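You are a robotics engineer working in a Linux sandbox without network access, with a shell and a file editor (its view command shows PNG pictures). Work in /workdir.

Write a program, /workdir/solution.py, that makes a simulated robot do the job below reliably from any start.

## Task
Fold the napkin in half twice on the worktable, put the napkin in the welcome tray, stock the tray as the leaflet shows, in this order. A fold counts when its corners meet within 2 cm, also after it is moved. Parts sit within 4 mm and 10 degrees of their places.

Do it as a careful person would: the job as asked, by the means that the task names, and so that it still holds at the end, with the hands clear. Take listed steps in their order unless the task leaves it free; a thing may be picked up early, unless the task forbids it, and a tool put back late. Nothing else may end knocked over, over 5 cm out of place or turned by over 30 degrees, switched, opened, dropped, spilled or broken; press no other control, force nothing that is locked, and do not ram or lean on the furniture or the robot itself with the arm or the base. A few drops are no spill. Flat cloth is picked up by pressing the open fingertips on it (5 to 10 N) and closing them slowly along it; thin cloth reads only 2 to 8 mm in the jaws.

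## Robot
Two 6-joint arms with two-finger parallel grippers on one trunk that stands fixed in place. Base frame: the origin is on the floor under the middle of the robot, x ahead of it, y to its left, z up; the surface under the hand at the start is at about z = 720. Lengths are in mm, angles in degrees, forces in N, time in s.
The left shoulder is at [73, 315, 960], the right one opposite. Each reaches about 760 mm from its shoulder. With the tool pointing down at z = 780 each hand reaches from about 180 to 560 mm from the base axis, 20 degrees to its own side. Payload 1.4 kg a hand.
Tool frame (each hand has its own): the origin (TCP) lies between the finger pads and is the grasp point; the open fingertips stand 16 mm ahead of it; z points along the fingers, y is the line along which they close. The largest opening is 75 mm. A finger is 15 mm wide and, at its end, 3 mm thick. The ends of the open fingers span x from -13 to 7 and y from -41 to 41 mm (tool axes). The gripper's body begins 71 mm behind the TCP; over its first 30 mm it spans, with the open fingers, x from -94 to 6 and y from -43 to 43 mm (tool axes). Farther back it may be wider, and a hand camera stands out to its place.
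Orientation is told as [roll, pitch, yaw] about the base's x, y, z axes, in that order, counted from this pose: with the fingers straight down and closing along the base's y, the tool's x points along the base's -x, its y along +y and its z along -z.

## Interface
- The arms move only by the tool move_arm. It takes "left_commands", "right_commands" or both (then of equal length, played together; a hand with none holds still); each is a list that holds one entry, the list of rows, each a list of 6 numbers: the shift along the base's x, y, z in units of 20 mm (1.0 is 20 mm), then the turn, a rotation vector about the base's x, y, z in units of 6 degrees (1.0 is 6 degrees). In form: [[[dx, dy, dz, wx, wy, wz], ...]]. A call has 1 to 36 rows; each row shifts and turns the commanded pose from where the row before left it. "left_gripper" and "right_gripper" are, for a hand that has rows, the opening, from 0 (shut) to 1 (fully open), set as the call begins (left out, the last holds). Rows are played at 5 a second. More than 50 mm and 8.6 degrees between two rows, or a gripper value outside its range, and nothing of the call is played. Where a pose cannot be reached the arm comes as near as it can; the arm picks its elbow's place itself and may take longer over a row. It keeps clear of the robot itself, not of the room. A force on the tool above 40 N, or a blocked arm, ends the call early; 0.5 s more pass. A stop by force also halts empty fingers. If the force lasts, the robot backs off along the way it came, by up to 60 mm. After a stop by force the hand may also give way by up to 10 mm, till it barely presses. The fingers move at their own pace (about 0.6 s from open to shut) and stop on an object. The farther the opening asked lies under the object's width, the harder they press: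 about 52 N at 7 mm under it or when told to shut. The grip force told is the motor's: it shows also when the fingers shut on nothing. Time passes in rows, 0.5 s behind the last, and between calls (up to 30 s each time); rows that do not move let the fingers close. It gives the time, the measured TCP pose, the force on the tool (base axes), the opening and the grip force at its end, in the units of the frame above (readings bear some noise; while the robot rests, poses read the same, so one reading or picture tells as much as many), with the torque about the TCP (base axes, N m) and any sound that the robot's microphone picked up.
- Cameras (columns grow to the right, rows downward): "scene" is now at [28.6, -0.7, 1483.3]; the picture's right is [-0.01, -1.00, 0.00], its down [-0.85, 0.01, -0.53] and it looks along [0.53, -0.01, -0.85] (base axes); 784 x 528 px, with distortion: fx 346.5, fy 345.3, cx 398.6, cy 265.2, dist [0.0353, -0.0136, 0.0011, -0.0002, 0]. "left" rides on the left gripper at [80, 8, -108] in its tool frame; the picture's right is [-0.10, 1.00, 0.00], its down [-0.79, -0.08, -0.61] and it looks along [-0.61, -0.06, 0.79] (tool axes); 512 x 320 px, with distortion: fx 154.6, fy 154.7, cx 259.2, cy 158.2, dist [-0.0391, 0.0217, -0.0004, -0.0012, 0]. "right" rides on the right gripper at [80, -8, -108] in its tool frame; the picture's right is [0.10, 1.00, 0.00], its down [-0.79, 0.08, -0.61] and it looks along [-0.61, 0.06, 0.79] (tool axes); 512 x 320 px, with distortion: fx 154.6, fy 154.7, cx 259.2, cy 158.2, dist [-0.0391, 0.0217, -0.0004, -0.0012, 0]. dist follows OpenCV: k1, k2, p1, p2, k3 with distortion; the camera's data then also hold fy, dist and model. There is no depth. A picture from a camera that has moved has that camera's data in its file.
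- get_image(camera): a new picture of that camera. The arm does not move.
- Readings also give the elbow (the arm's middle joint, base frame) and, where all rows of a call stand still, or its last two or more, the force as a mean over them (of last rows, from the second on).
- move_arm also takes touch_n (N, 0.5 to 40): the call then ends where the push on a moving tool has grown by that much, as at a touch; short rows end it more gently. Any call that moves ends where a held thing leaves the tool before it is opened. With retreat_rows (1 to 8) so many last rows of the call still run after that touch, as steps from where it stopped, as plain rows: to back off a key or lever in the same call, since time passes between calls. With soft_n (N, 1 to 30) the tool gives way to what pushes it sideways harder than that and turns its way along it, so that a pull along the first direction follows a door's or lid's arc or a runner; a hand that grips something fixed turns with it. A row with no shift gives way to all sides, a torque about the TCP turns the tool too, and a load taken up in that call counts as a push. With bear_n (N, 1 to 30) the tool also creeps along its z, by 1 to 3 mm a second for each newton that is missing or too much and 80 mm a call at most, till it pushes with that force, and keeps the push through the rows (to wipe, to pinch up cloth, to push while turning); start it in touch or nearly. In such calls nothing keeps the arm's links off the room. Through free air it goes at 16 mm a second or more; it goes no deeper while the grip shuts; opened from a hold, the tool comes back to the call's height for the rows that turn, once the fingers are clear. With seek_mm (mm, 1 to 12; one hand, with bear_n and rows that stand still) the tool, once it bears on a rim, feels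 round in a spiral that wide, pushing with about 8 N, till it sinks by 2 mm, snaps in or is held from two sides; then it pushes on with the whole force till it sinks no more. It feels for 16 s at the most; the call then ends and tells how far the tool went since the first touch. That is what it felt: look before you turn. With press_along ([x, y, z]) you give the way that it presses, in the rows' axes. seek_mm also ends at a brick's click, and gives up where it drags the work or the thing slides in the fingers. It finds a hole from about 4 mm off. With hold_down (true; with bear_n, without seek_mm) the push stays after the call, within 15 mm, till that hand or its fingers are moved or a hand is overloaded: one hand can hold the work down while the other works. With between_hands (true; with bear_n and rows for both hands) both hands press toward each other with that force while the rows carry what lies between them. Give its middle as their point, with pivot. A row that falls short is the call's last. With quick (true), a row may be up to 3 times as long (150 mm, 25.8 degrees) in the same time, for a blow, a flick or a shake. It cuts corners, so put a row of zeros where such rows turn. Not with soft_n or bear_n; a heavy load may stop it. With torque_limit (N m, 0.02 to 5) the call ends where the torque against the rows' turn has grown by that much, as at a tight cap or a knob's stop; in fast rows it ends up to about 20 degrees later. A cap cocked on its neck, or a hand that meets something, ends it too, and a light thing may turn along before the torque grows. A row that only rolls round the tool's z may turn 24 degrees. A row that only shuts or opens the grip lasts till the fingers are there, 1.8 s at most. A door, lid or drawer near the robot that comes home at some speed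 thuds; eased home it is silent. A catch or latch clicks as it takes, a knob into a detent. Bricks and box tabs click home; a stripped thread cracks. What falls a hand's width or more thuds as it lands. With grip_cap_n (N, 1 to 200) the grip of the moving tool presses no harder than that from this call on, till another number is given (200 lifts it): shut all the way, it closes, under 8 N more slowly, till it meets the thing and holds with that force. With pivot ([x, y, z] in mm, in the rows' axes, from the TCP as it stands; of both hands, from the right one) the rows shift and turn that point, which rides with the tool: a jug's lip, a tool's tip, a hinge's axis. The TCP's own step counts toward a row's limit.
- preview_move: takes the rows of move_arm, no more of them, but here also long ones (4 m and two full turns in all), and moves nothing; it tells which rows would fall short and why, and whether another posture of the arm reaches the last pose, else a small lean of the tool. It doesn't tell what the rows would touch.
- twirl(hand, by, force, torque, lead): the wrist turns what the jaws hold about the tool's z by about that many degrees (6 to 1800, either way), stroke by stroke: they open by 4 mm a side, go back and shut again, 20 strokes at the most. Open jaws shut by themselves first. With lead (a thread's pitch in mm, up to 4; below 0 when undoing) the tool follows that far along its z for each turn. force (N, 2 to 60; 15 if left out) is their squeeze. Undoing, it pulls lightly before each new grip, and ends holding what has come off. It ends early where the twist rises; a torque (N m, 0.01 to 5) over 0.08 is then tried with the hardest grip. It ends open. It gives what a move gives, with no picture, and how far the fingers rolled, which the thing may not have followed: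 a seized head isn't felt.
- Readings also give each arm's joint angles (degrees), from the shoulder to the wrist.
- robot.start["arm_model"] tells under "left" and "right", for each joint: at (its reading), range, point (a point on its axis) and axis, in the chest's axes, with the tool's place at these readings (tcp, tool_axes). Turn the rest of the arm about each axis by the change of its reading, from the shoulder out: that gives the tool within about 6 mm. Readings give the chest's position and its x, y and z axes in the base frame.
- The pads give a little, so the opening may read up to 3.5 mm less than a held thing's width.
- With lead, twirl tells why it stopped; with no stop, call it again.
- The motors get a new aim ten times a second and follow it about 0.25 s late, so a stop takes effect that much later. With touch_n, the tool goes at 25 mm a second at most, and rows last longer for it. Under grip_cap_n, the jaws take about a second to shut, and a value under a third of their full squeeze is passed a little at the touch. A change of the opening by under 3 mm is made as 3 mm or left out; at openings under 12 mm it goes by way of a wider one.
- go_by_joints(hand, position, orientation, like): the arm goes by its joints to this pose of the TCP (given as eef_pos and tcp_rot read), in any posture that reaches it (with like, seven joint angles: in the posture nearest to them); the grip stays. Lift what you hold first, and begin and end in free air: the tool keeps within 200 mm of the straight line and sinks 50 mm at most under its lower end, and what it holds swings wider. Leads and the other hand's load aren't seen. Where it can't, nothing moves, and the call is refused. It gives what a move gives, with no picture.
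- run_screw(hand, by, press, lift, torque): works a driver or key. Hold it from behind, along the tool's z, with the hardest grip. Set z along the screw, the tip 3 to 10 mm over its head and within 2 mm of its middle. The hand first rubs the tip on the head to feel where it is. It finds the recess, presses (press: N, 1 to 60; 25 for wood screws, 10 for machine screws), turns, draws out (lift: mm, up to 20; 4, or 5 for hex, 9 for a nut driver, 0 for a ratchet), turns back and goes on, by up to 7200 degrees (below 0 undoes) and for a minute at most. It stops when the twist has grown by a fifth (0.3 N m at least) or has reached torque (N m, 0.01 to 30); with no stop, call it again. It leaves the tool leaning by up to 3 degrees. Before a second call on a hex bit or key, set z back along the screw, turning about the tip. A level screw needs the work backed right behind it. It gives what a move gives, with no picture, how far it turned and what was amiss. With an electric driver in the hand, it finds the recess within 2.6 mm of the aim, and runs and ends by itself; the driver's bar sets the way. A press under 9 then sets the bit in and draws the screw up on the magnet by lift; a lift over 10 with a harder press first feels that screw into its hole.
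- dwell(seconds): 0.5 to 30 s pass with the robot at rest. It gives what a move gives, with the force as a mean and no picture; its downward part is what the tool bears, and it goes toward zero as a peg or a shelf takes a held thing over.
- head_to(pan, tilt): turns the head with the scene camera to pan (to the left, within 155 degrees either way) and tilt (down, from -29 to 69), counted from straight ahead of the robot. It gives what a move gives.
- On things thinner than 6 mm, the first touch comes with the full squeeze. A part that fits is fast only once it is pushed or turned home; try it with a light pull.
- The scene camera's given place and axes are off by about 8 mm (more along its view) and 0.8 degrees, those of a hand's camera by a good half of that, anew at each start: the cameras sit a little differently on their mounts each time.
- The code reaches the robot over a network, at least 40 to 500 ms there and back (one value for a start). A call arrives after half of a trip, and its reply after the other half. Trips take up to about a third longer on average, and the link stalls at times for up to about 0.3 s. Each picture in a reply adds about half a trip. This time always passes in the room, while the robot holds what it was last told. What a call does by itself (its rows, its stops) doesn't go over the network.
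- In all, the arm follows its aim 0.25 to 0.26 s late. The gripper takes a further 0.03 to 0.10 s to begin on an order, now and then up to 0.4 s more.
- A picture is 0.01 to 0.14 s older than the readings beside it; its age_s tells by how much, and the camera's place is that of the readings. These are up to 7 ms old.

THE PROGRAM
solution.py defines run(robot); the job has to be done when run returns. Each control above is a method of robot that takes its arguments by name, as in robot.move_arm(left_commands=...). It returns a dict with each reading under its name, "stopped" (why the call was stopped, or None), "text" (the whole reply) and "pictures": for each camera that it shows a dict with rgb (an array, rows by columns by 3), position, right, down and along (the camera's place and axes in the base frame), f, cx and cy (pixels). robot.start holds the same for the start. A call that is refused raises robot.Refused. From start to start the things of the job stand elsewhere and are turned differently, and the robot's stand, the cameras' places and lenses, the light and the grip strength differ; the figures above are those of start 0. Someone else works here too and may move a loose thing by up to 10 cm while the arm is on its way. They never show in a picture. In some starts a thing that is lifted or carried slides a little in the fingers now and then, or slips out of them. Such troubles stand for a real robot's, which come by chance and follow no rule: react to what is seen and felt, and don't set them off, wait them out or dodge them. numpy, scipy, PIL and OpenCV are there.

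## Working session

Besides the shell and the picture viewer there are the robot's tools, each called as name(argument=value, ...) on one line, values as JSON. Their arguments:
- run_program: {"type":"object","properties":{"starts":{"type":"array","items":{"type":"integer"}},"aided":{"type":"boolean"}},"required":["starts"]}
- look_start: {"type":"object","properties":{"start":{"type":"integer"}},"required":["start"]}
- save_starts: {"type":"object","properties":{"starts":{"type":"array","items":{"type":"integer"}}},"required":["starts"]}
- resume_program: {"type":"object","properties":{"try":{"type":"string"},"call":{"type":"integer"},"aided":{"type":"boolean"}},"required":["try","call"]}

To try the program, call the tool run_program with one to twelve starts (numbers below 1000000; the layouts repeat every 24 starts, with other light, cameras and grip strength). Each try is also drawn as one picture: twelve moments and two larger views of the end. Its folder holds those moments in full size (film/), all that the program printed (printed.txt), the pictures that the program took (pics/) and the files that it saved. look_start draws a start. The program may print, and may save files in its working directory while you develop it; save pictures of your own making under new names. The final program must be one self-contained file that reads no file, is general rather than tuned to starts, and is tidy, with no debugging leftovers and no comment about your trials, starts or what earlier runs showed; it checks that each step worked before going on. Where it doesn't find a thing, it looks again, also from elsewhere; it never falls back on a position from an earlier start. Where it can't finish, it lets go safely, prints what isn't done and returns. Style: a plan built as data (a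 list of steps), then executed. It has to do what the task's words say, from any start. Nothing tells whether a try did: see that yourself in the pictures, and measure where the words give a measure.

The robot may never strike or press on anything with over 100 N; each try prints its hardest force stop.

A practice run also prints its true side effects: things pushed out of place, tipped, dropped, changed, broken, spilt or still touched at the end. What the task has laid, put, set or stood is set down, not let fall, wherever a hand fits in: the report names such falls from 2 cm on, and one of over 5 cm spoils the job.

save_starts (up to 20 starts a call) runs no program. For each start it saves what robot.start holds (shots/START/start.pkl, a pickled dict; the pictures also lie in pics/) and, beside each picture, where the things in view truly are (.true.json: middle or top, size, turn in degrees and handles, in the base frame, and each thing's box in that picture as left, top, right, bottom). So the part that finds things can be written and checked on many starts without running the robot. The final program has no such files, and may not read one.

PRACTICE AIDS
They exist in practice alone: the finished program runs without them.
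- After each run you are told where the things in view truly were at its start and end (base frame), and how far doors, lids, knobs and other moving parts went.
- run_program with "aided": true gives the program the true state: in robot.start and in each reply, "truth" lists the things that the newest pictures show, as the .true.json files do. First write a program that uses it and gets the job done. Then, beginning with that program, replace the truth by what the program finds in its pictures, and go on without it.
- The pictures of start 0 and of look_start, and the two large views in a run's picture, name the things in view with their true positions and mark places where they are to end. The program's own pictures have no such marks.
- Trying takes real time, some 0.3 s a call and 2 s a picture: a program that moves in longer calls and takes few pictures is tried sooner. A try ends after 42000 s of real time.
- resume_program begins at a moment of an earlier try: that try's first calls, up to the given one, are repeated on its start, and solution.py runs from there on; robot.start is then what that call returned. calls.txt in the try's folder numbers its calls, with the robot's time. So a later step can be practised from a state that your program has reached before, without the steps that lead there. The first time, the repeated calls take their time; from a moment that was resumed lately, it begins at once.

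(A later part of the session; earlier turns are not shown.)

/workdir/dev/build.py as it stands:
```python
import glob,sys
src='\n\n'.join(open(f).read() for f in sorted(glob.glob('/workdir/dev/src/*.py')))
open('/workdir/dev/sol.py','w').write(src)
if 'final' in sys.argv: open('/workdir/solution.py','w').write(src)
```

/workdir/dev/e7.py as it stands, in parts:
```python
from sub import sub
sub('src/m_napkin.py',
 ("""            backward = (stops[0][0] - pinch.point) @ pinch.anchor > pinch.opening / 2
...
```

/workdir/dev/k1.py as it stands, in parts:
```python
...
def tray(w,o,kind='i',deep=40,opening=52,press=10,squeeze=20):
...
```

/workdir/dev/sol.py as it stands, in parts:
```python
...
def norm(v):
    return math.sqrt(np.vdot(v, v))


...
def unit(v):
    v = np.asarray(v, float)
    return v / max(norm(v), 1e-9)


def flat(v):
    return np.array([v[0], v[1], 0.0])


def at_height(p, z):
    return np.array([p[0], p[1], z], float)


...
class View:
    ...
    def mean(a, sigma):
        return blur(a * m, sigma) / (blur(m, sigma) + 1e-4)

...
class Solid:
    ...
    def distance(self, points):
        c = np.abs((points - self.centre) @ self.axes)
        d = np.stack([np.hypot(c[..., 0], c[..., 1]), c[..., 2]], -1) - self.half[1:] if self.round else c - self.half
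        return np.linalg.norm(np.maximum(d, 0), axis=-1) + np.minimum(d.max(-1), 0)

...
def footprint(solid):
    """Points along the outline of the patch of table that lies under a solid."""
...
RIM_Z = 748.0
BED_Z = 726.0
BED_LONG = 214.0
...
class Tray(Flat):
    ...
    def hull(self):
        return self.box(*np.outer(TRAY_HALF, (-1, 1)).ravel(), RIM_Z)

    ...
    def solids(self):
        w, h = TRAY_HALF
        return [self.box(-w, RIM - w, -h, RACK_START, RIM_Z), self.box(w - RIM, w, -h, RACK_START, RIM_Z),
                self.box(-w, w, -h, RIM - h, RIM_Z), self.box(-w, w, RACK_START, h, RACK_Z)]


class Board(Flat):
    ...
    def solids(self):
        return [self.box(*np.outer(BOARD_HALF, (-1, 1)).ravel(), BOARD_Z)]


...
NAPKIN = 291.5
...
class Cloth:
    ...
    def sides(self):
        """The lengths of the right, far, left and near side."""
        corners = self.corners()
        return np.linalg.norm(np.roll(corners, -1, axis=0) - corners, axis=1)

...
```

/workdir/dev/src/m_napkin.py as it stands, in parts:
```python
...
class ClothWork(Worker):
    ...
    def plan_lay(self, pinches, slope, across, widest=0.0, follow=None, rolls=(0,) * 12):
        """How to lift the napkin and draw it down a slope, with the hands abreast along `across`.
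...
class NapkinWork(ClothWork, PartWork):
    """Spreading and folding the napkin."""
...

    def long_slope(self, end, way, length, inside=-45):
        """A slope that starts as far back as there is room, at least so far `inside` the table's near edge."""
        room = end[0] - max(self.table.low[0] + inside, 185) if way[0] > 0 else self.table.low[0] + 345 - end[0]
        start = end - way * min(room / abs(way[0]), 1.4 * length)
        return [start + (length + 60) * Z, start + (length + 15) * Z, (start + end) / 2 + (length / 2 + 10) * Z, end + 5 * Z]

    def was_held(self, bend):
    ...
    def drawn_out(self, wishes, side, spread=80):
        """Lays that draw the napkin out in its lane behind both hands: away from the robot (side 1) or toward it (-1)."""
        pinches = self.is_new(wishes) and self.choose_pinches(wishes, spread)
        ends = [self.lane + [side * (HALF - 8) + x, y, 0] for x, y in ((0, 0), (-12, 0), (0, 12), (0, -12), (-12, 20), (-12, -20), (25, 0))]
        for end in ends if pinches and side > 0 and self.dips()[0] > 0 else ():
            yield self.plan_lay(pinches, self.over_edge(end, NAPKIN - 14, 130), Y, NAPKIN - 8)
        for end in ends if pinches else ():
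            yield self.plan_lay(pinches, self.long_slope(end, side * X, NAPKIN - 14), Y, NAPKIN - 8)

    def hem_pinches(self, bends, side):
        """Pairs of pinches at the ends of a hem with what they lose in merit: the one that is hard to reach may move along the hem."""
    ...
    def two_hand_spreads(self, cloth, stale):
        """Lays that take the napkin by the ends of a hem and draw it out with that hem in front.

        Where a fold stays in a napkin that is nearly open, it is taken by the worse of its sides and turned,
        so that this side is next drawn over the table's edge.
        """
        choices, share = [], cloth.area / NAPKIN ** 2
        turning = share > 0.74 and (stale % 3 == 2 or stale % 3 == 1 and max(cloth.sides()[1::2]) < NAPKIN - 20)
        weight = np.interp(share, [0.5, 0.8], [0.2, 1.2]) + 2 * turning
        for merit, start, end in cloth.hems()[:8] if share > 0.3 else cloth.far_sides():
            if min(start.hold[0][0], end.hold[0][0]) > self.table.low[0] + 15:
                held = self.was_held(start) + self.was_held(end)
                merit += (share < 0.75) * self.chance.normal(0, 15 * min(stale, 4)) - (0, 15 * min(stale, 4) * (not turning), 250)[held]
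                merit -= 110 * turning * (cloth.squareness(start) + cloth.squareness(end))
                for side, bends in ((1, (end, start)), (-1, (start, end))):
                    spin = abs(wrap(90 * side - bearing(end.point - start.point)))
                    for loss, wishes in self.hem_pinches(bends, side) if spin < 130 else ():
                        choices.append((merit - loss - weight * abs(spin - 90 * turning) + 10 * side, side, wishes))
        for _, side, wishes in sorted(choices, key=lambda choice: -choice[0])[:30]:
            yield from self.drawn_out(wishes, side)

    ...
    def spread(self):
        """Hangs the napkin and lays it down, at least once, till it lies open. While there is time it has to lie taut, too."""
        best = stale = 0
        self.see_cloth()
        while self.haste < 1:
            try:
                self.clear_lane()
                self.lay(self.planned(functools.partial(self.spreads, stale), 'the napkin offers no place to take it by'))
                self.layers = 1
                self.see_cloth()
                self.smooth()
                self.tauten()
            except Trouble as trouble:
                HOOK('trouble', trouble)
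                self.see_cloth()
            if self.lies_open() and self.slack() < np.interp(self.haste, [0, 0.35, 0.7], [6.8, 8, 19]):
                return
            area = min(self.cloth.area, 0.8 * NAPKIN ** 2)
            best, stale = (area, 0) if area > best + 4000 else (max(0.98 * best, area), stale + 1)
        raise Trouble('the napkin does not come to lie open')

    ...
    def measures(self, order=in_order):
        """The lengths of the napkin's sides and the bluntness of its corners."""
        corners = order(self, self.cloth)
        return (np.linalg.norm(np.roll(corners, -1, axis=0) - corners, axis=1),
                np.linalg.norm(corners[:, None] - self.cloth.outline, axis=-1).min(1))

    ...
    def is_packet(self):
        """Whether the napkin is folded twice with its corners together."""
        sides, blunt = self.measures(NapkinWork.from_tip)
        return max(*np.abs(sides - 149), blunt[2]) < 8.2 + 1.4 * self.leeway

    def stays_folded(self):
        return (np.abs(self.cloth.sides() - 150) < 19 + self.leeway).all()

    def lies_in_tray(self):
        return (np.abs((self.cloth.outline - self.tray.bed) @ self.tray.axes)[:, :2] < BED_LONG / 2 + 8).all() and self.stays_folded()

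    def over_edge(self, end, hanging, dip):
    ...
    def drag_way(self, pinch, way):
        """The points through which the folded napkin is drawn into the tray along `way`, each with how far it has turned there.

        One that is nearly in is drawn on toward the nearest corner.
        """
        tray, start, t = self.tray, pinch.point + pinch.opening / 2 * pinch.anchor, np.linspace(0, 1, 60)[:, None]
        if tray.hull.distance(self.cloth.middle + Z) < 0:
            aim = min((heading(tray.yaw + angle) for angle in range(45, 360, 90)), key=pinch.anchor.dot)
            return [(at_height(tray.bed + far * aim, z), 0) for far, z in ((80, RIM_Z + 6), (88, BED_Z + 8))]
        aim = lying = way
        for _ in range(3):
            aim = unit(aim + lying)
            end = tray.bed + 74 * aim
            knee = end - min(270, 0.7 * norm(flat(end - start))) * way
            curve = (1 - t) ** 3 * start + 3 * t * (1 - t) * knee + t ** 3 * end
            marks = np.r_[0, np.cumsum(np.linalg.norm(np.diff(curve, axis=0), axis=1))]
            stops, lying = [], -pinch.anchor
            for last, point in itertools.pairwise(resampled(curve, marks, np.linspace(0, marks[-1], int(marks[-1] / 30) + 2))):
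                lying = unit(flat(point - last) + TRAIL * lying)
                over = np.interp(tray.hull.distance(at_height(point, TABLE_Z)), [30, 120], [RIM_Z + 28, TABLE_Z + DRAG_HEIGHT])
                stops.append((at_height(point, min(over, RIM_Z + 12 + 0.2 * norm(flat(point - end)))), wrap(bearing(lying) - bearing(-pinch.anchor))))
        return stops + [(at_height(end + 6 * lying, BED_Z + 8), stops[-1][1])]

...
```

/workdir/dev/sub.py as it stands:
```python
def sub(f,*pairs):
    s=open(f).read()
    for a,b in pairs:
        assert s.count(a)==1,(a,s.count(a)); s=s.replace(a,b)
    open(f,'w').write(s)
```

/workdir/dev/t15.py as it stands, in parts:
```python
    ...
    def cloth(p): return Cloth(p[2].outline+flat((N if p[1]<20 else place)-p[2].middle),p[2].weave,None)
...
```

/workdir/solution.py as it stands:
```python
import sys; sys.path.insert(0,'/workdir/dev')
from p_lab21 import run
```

```bash
cd /workdir/dev; cat > e8.py <<'EOF'
from sub import sub
sub('src/m_napkin.py',
 ('''    def long_slope(self, end, way, length, inside=-45):
        """A slope that starts as far back as there is room, at least so far `inside` the table's near edge."""
        room = end[0] - max(self.table.low[0] + inside, 185) if way[0] > 0 else self.table.low[0] + 345 - end[0]
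        start = end - way * min(room / abs(way[0]), 1.4 * length)
        return [start + (length + 60) * Z, start + (length + 15) * Z, (start + end) / 2 + (length / 2 + 10) * Z, end + 5 * Z]
''','''    def long_slope(self, end, way, length, inside):
        """The way down for hanging cloth from so far `inside` the table's near edge. Where the cloth first touches, it is drawn level."""
        run = min((end[0] - max(self.table.low[0] + inside, 185)) / way[0], 1.4 * length)
        start, stroke = end - run * way, np.clip(run - length + 55, 50, 125)
        knee = start + stroke * way + (length - 45) * Z
        return [start + (length + 60) * Z, start + (length + 15) * Z, start + 30 * way + (length - 22) * Z, knee, (knee + end) / 2 + 3 * Z, end + 5 * Z]
'''),
 ('''        for end in ends if pinches else ():
            yield self.plan_lay(pinches, self.long_slope(end, side * X, NAPKIN - 14), Y, NAPKIN - 8)
''','''        depth = min(footprint(self.leaflet.solids()[0])[:, 0].min() - self.table.low[0] - 30, 385)
        for end, inside in itertools.product(ends, (-45,) if side > 0 else (max(depth, 355), 345)) if pinches else ():
            yield self.plan_lay(pinches, self.long_slope(end, side * X, NAPKIN - 14, inside), Y, NAPKIN - 8)
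'''),
 ('''                    for loss, wishes in self.hem_pinches(bends, side) if spin < 130 else ():
                        choices.append((merit - loss - weight * abs(spin - 90 * turning) + 10 * side, side, wishes))
''','''                    twist = weight * abs(spin - 90 * turning) + 4 * max(spin - 35, 0) * (side < 0 and share > 0.6)
                    for loss, wishes in self.hem_pinches(bends, side) if spin < 130 else ():
                        choices.append((merit - loss - twist + 10 * side, side, wishes))
'''),
 ("np.interp(self.haste, [0, 0.35, 0.7], [6.8, 8, 19])","np.interp(self.haste, [0, 0.2, 0.5, 0.8], [6.8, 8.5, 12, 19])"),
 ('''        return (np.abs(self.cloth.sides() - 150) < 19 + self.leeway).all()
''','''        sides, blunt = self.measures(NapkinWork.from_tip)
        return max(*np.abs(sides - 153), blunt[2] + 4) < 20 + 2 * self.leeway
'''),
 ('''        return (np.abs((self.cloth.outline - self.tray.bed) @ self.tray.axes)[:, :2] < BED_LONG / 2 + 8).all() and self.stays_folded()
''','''        """Whether the folded napkin lies on the tray's bed and clear of the pockets."""
        points = ((self.cloth.points - self.tray.bed) @ self.tray.axes)[:, :2]
        inside = (np.abs(points) < BED_LONG / 2 + 4).all(1)
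        return inside.mean() > 0.91 and points[:, 1].max() < BED_LONG / 2 + 6 and self.stays_folded()
'''),
 ('''        One that is nearly in is drawn on toward the nearest corner.
''','''        One that is nearly in is drawn on toward the nearest corner. A hand that reaches far leans, and lays it down beyond itself.
'''),
 ('''        if tray.hull.distance(self.cloth.middle + Z) < 0:
''','''        outward = flat(tray.bed) - self.right.chain.base
        middle = tray.bed - np.interp(norm(outward), [400, 480], [4, 24]) * unit(outward)
        if tray.hull.distance(self.cloth.middle + Z) < 0:
'''),
 ("[(at_height(tray.bed + far * aim, z), 0) for far, z in ((80, RIM_Z + 6), (88, BED_Z + 8))]","[(at_height(middle + far * aim, z), 0) for far, z in ((72, RIM_Z + 6), (80, BED_Z + 8))]"),
 ("end = tray.bed + 74 * aim","end = middle + 69 * aim"))
EOF
python e8.py; python build.py; grep -n "self.base" src/c_arms.py | head -3; cd ../runs; sed -n '/RES napkin late/,$p' 133_start1244/log.txt | grep -av "look \|level" | cut -c1-190 | head -36; echo; sed -n '/RES napkin late/,$p' 133_start1241/log.txt | grep -av "look \|level" | cut -c1-190 | head -30
```

```text
[833 2095s 5146r] RES napkin late 
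[833 2095s 5146r] SAVED stock_all_833 after call 833
[836 2103s 5153r] OBSERVE cpu 1.1 tray [-0.3 -1.5] -0.5 [454.0, -476.0] 178.0
[838 2110s 5160r] SIGHT flask err [-1.8 -1.  -0.7] tilt 1/0 moved [ 0.7 -0.3 -0.7] score 2108 fit 0.82
[842 2117s 5164r] PICK left flask ypl [-11.8  30.    0. ] w 40 pad 0.0 open 64 cost 2.9 err [-1.5  0.6 -5. ] goal None [372.7  64.9 720. ]
[843 2120s 5166r]   grip left 39.3 36.0N nib [631.8 219.1 775. ] [-11.6  30.    0.1] F [-2.6  1.   2.1]
[845 2126s 5174r]   inhand fit 0.55 shift [-0.3  1.   0.6] turn [-0.  -1.5 -0.2] err [-1.1 -1.4 -0.2] tilt 1/2
[847 2130s 5179r]   SET [1.3 1.8 0.2] F [-4.5  4.1  2.2]
[848 2133s 5180r]   grip left 56.2 0.0N nib [373.9  66.4 767.4] [-29.7  28.4  -0.1] F [0.3 0.7 0.4]
[852 2141s 5189r] OBSERVE cpu 1.1 tray [-0.4 -1.4] -0.5 [454.0, -476.0] 178.0
[854 2150s 5199r] SIGHT flask err [-0.5 -0.9 -2.7] tilt 1/0 moved [-0.9  1.3 -2.7] score 2199 fit 0.76
[857 2155s 5205r] PICK right flask ypl [46.3 25.   0. ] w 40 pad 0.0 open 64 cost 0.8 err [-0.3 -1.  -1.1] goal 0 [ 526.4 -623.3  726. ]
[858 2158s 5210r]   grip right 39.3 36.2N nib [369.7  66.2 766. ] [46.3 24.2  0.6] F [0.1 0.4 3.2]
[861 2169s 5228r]   inhand fit 0.62 shift [-6.7  0.3  4.5] turn [ 0.2  0.3 -0. ] err [ 3.8 -4.5 -3.3] tilt 2/1
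[861 2169s 5228r]   rack fit 1.00 [-0.5 -1.7  0.3] [ 0.3 -0.2  0.4]
[861 2169s 5228r]   OFF [ 6.4 -2.3 91.3] true [ 0.6 -0.9 34. ] tilt 1
[866 2176s 5239r]   OVER [-0.5 -0.3 10.2] F [ 1.7 -0.6 -5. ]
[867 2177s 5241r]   RIM [0.5 0.3 7.8] F [ 5.  -4.2  2.7]
[868 2178s 5243r]   DOWN [0.5 0.3 7.9] F [ 5.4 -3.4  2. ]
[871 2181s 5248r]   inhand fit 0.66 shift [-0.4  0.1  2.8] turn [ 0.   1.7 -0. ] err [ 5.4 -7.1 -5.5] tilt 2/0
[871 2181s 5248r]   rack fit 0.99 [-0.8 -2.   0.3] [ 0.4 -0.2  0.5]
[871 2181s 5248r]   OFF [ 1.2 -0.8 85.2] true [-6.4  3.1 30. ] tilt 0
[876 2188s 5257r]   OVER [-1.9 -0.1 15.1] F [ 2.4 -2.1 -1.4]
[877 2189s 5260r]   RIM [ 4.3 -1.4 16.6] F [0.9 0.  0.2]
[878 2191s 5262r]   DOWN [ 5.7 -0.8  8.7] F [0.6 0.2 0.5]
[883 2197s 5271r]   OVER [-1.5 -0.1 15.6] F [ 3.  -1.1 -3.4]
[884 2198s 5273r]   RIM [-0.7 -0.   9.3] F [-5.9  4.4 -1.2]
[885 2200s 5275r]   DOWN [ 2.  -0.1  4.8] F [-3.9  2.4  0.5]
[886 2200s 5276r]   inhand fit 0.65 shift [0.9 0.2 0.2] turn [-0.2  0.5  0.1] err [ 6.7 -5.4 -8.4] tilt 1/3
[886 2200s 5276r]   KEPT 1 [0.9 0.2 0.2]
[887 2203s 5279r]   grip right 56.3 0.1N nib [ 516.6 -618.   785.3] [-41.9  26.9   0.7] F [-0.2  0.2  0.3]
[889 2205s 5282r]   rack fit 0.98 [ 0.7  0.7 -1.2] [ 0.6 -0.3  0.7]
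[889 2205s 5282r] INPOCKET flask False [110.2  -6.8  15.3] tilt 88 yaw -82 fit 0.28 score 317 true [ 66.6  -9.9 -40. ] tilt 107
[893 2208s 5287r]   rack fit 0.98 [ 3.3 -2.6  2.8] [ 0.1 -0.6 -0. ]
[893 2208s 5288r] INPOCKET flask False [107.9 -10.2  10.9] tilt 92 yaw -80 fit 0.37 score 258 true [ 66.6  -9.9 -40. ] tilt 107
[896 2212s 5292r]   rack fit 0.99 [ 0.6  0.2 -0.8] [ 0.4 -0.3  0.1]

[765 1989s 5147r] RES napkin late 
[765 1989s 5147r] SAVED stock_all_765 after call 765
[768 1998s 5155r] OBSERVE cpu 1.1 tray [ 1.2 -0.6] -0.3 [474.0, -247.0] -2.0
[770 2006s 5163r] SIGHT flask err [ 0.1  0.4 -0.7] tilt 90/90 moved [ 1.5  1.9 -0.7] score 2032 fit 0.74
[774 2012s 5167r] PICK left flask ypl [44.1 39.7 -0. ] w 40 pad 0.0 open 64 cost 4.8 err [-2.4 -0.2 -4.7] goal None [551.2  91.8 740. ]
[775 2015s 5170r]   grip left 39.2 37.4N nib [660.3 464.  722.7] [44.  40.3  0.6] F [-2.2 -0.8  3. ]
[778 2024s 5181r]   inhand fit 0.59 shift [ 4.   0.1 -0.6] turn [0.6 3.5 0.2] err [ 1.   0.6 -0.8] tilt 96/93
[780 2028s 5186r]   SET [-2.  -0.5  1.5] F [-3.6  2.2  2.2]
[781 2030s 5187r]   grip left 56.2 0.1N nib [565.8  67.1 725. ] [-59.3  44.4   0.6] F [-2.9  0.   2.3]
[785 2040s 5196r] OBSERVE cpu 1.1 tray [ 1.2 -0.6] -0.3 [474.0, -247.0] -2.0
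[787 2050s 5206r] SIGHT flask err [ 0.9 -1.  -0.6] tilt 91/90 moved [ 4.9  1.5 -0.6] score 2332 fit 0.66
[791 2057s 5209r] PICK left flask ypl [-60.5  19.4   0. ] w 40 pad 0.0 open 64 cost 2.9 err [ 1.2 -0.4 -0.5] goal None [551.2  91.8 740. ]
[792 2060s 5212r]   grip left 39.2 38.3N nib [565.6  75.3 729.4] [-60.7  19.8  -0.7] F [-7.   2.3  1.4]
[794 2062s 5214r]   inhand fit 0.52 shift [ 1.5 -0.6  5.9] turn [-0.1 -2.2 -0.3] err [ 1.7 -2.2 -0.1] tilt 89/91
[796 2065s 5217r]   SET [-0.   1.9 -0.3] F [-5.1  3.7  3.3]
[797 2067s 5218r]   grip left 56.5 0.1N nib [562.7  77.5 723.7] [-60.2  17.6   0.3] F [-4.   2.4  0.9]
[801 2077s 5230r] OBSERVE cpu 1.1 tray [ 1.2 -0.6] -0.3 [474.0, -247.0] -2.0
[803 2088s 5244r] SIGHT flask err [ 0.6 -1.9 -1. ] tilt 91/90 moved [-1.4  1.1 -1. ] score 2319 fit 0.67
[807 2095s 5250r] PICK left flask ypl [-59.6  19.4  -0. ] w 40 pad 0.0 open 64 cost 2.9 err [ 1.9 -1.1  3.8] goal None [551.2  91.8 740. ]
[808 2098s 5255r]   grip left 39.2 34.0N nib [560.8  78.8 729.8] [-59.9  18.6   0.4] F [-8.2  3.3  0.6]
[810 2099s 5258r]   inhand fit 0.82 shift [-1.5 -0.6  4.8] turn [ 0.4 -2.7  0.3] err [ 1.2 -4.   0.3] tilt 89/91
[812 2101s 5261r]   inhand fit 0.75 shift [-0.2  0.1  1.1] turn [-0.1 -1.7 -0.2] err [ 2.1 -2.9 -0.6] tilt 89/91
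[814 2104s 5266r]   SET [-2.3  0.6 -2.1] F [-4.1  2.7  1.2]
[815 2106s 5268r]   grip left 56.5 0.0N nib [563.4  76.9 732.1] [-62.9  15.6  11.3] F [-3.6  2.   1.7]
[819 2116s 5279r] OBSERVE cpu 1.0 tray [ 1.2 -0.6] -0.3 [474.0, -247.0] -2.0
[821 2127s 5293r] SIGHT flask err [ 0.5 -1.4 -1.3] tilt 91/90 moved [-1.2  2.  -1.3] score 2629 fit 0.73
[824 2132s 5298r] PICK left flask ypl [-59.9  19.2  -0. ] w 40 pad 0.0 open 64 cost 2.9 err [-0.2  0.8 -0.4] goal None [551.2  91.8 740. ]
[825 2135s 5301r]   grip left 39.2 34.6N nib [556.6  78.8 725.5] [-60.1  19.3   0.1] F [-1.8  0.2  3.9]
[827 2137s 5305r]   inhand fit 0.76 shift [-0.1 -0.8  4.3] turn [ 0.  -2.3  0.1] err [ 3.3 -2.9 -1.6] tilt 89/91
[829 2140s 5310r]   SET [ 0.8 -1.2  0.2] F [-3.4  1.6 -0.9]
```

```bash
cd /workdir/dev && cat build.py && wc -l src/*.py && grep -n "HOOK\|last_fit\|trouble" src/*.py | cut -c1-170 | head -80
```

```text
import glob,sys
src='\n\n'.join(open(f).read() for f in sorted(glob.glob('/workdir/dev/src/*.py')))
open('/workdir/dev/sol.py','w').write(src)
if 'final' in sys.argv: open('/workdir/solution.py','w').write(src)
   238 src/a_geometry.py
   163 src/b_table.py
   373 src/c_arms.py
    61 src/d_room.py
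   292 src/e_models.py
   308 src/f_things.py
   178 src/g_cloth.py
   209 src/k_hands.py
   565 src/l_parts.py
   815 src/m_napkin.py
    90 src/z_job.py
  3292 total
src/c_arms.py:369:        self.last_fit = fit, view, guess, spread
src/g_cloth.py:135:    HOOK('stripes', math.hypot(cos, sin), sample(view.rgb, uv) * shown[..., None], view)
src/k_hands.py:165:            except Trouble as trouble:
src/k_hands.py:166:                complaint = trouble
src/l_parts.py:57:        HOOK('inhand', self, foot, fit, view, pose, hidden_by)
src/l_parts.py:257:        HOOK('sight', part, seen, view)
src/l_parts.py:283:        HOOK('atpick', arm, pick, move)
src/l_parts.py:323:        HOOK('level', level - TABLE_Z)
src/l_parts.py:363:        HOOK('set', arm, pose)
src/l_parts.py:372:        HOOK('rack', rack, fit, view, behind)
src/l_parts.py:390:            HOOK('off', part.middle - Tray.seat(rack, goal.pocket)[0], arm)
src/l_parts.py:401:            HOOK('over', arm, at)
src/l_parts.py:404:            HOOK('rim', arm, at)
src/l_parts.py:406:            HOOK('down', arm, at)
src/l_parts.py:422:        HOOK('inpocket', seen, seat, view, pocket)
src/l_parts.py:465:        HOOK('kept', before, arm.hold)
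src/l_parts.py:469:        HOOK('seated', kind, pocket)
src/l_parts.py:529:            except Trouble as trouble:
src/l_parts.py:530:                complaint = trouble
src/l_parts.py:531:                HOOK('trouble', trouble)
src/l_parts.py:551:            HOOK('final', part, pocket)
src/m_napkin.py:191:            HOOK('miss', 'hover', arm, pinches[arm], miss)
src/m_napkin.py:202:                HOOK('miss', 'press', arm, pinches[arm], miss)
src/m_napkin.py:218:            HOOK('note', ('anchor', arm.opening, round((arm.pose[0] - start[0]) @ pinch.anchor - (opening - arm.opening) / 2, 1)))
src/m_napkin.py:223:        HOOK('pressed', poses)
src/m_napkin.py:229:        HOOK('shut')
src/m_napkin.py:231:        HOOK('lifted')
src/m_napkin.py:302:        HOOK('plan', lay.pinches)
src/m_napkin.py:311:            HOOK('hang')
src/m_napkin.py:313:            HOOK('laid', lay, span)
src/m_napkin.py:440:        HOOK('plan', presses)
src/m_napkin.py:448:        HOOK('pulled')
src/m_napkin.py:451:        HOOK('ironed')
src/m_napkin.py:474:            HOOK('note', ('tauten', line, [round(norm(np.subtract(*self.cloth.chord(k, t))) - NAPKIN) for k in (0, 1) for t in (0.15, 0.5, 0.85)]))
src/m_napkin.py:477:            HOOK('note', ('tautened', [round(norm(np.subtract(*self.cloth.chord(k, t))) - NAPKIN) for k in (0, 1) for t in (0.15, 0.5, 0.85)]))
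src/m_napkin.py:491:            except Trouble as trouble:
src/m_napkin.py:492:                HOOK('trouble', trouble)
src/m_napkin.py:565:        HOOK('note', ('shift', shift.round(), spin, pinch.point.round(), pinch.lean))
src/m_napkin.py:708:        HOOK('plan', {arm: way[0] for arm, way in ways.items()})
src/m_napkin.py:719:        HOOK('ends', ends)
src/m_napkin.py:736:        HOOK('note', ('snap', [round((q - p)[0]) for p, q in zip((closed, free), [(b + c) / 2, (a + d) / 2])]))
src/m_napkin.py:809:        HOOK('plan', pinches)
src/m_napkin.py:813:            HOOK('down')
src/z_job.py:27:            except Trouble as trouble:
src/z_job.py:28:                HOOK('trouble', trouble)
src/z_job.py:33:                HOOK('did', step, step.shape(self))
src/z_job.py:82:    except Exception as trouble:
src/z_job.py:83:        HOOK('trouble', trouble)
src/z_job.py:85:        print(f'Stopped: {trouble}. Not done:', '; '.join(step.text for step in PLAN[job.done:]))
src/z_job.py:90:HOOK=lambda *a: None
```

```bash
cd /workdir/dev && cat src/z_job.py; nproc
```

```text
# ---------------------------------------------------------------- the job


@dataclass
class Step:
    """A step of the job.

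    `shape` tells whether the napkin looks as it should after it. If not, the step is tried again while the napkin
    has the shape that it `needs`; after that the napkin is begun anew.
    """
    text: str
    work: callable
    arguments: tuple = ()
    shape: callable = None
    needs: callable = None


class Job(NapkinWork):
    """Carries out a plan."""

    def napkin_step(self, step):
        """Does a step on the napkin and tells whether it worked."""
        for _ in range(4):
            grips = self.grips
            try:
                step.work(self)
            except Trouble as trouble:
                HOOK('trouble', trouble)
                self.grips = grips
                self.see_cloth()
            else:
                self.see_cloth()
                HOOK('did', step, step.shape(self))
                if step.shape(self):
                    return True
            if not (step.needs and step.needs(self)):
                break
        return False

    def carry_out(self, plan):
        """Does the steps in their order. `done` counts those that hold."""
        self.done = 0
        while self.done < len(plan):
            step = plan[self.done]
            if step.shape is None:
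                step.work(self, *step.arguments)
            elif not self.napkin_step(step):
                self.done = next(k for k, other in enumerate(plan) if other.shape)
                if self.haste >= 1:
                    raise Trouble('the corners of the napkin do not come together')
                continue
            self.done += 1

    def withdraw(self):
        """Lets go of what the hands hold, tidies up and takes the hands away."""
        for action in (*(functools.partial(self.rid_of, arm) for arm in self.arms), self.return_tray, self.park):
                action()


# The leaflet's steps, with the pocket of each part.
LEAFLET = {'the flask': [(FLASK, 0)],
           'the jars': [(CRANBERRY, 1), (APRICOT, 2), (HONEY, 3)],
           'the heart and the bell': [(HEART, 6), (BELL, 5)],
           'the cups': [(CUP, 4), (CUP, 7)]}
PLAN = [Step('find the things on the table', Job.survey, [kind for items in LEAFLET.values() for kind, _ in items]),
        Step('make room beside the tray', Job.shift_tray),
        Step('spread the napkin', Job.spread, shape=Job.lies_open),
        Step('fold the napkin in half', Job.fold_once, needs=Job.lies_open, shape=Job.is_strip),
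        Step('turn the napkin', Job.swivel, needs=Job.is_strip, shape=Job.is_strip),
        Step('fold the napkin in half again', Job.fold_again, needs=Job.is_strip, shape=Job.is_packet),
        Step('put the napkin in the tray', Job.put_in_tray, needs=Job.stays_folded, shape=Job.lies_in_tray),
        *(Step(f'set {name} in the tray', Job.stock_all, items) for name, items in LEAFLET.items()),
        Step('check the parts in the tray', Job.check_stock),
        Step('leave the tray where it stood', Job.return_tray)]


def run(robot):
    job = Job(robot)
    try:
        job.carry_out(PLAN)
    except Exception as trouble:
        HOOK('trouble', trouble)
        job.withdraw()
        print(f'Stopped: {trouble}. Not done:', '; '.join(step.text for step in PLAN[job.done:]))
    else:
        print('The napkin is folded twice and lies in the stocked tray.')


HOOK=lambda *a: None
2
```

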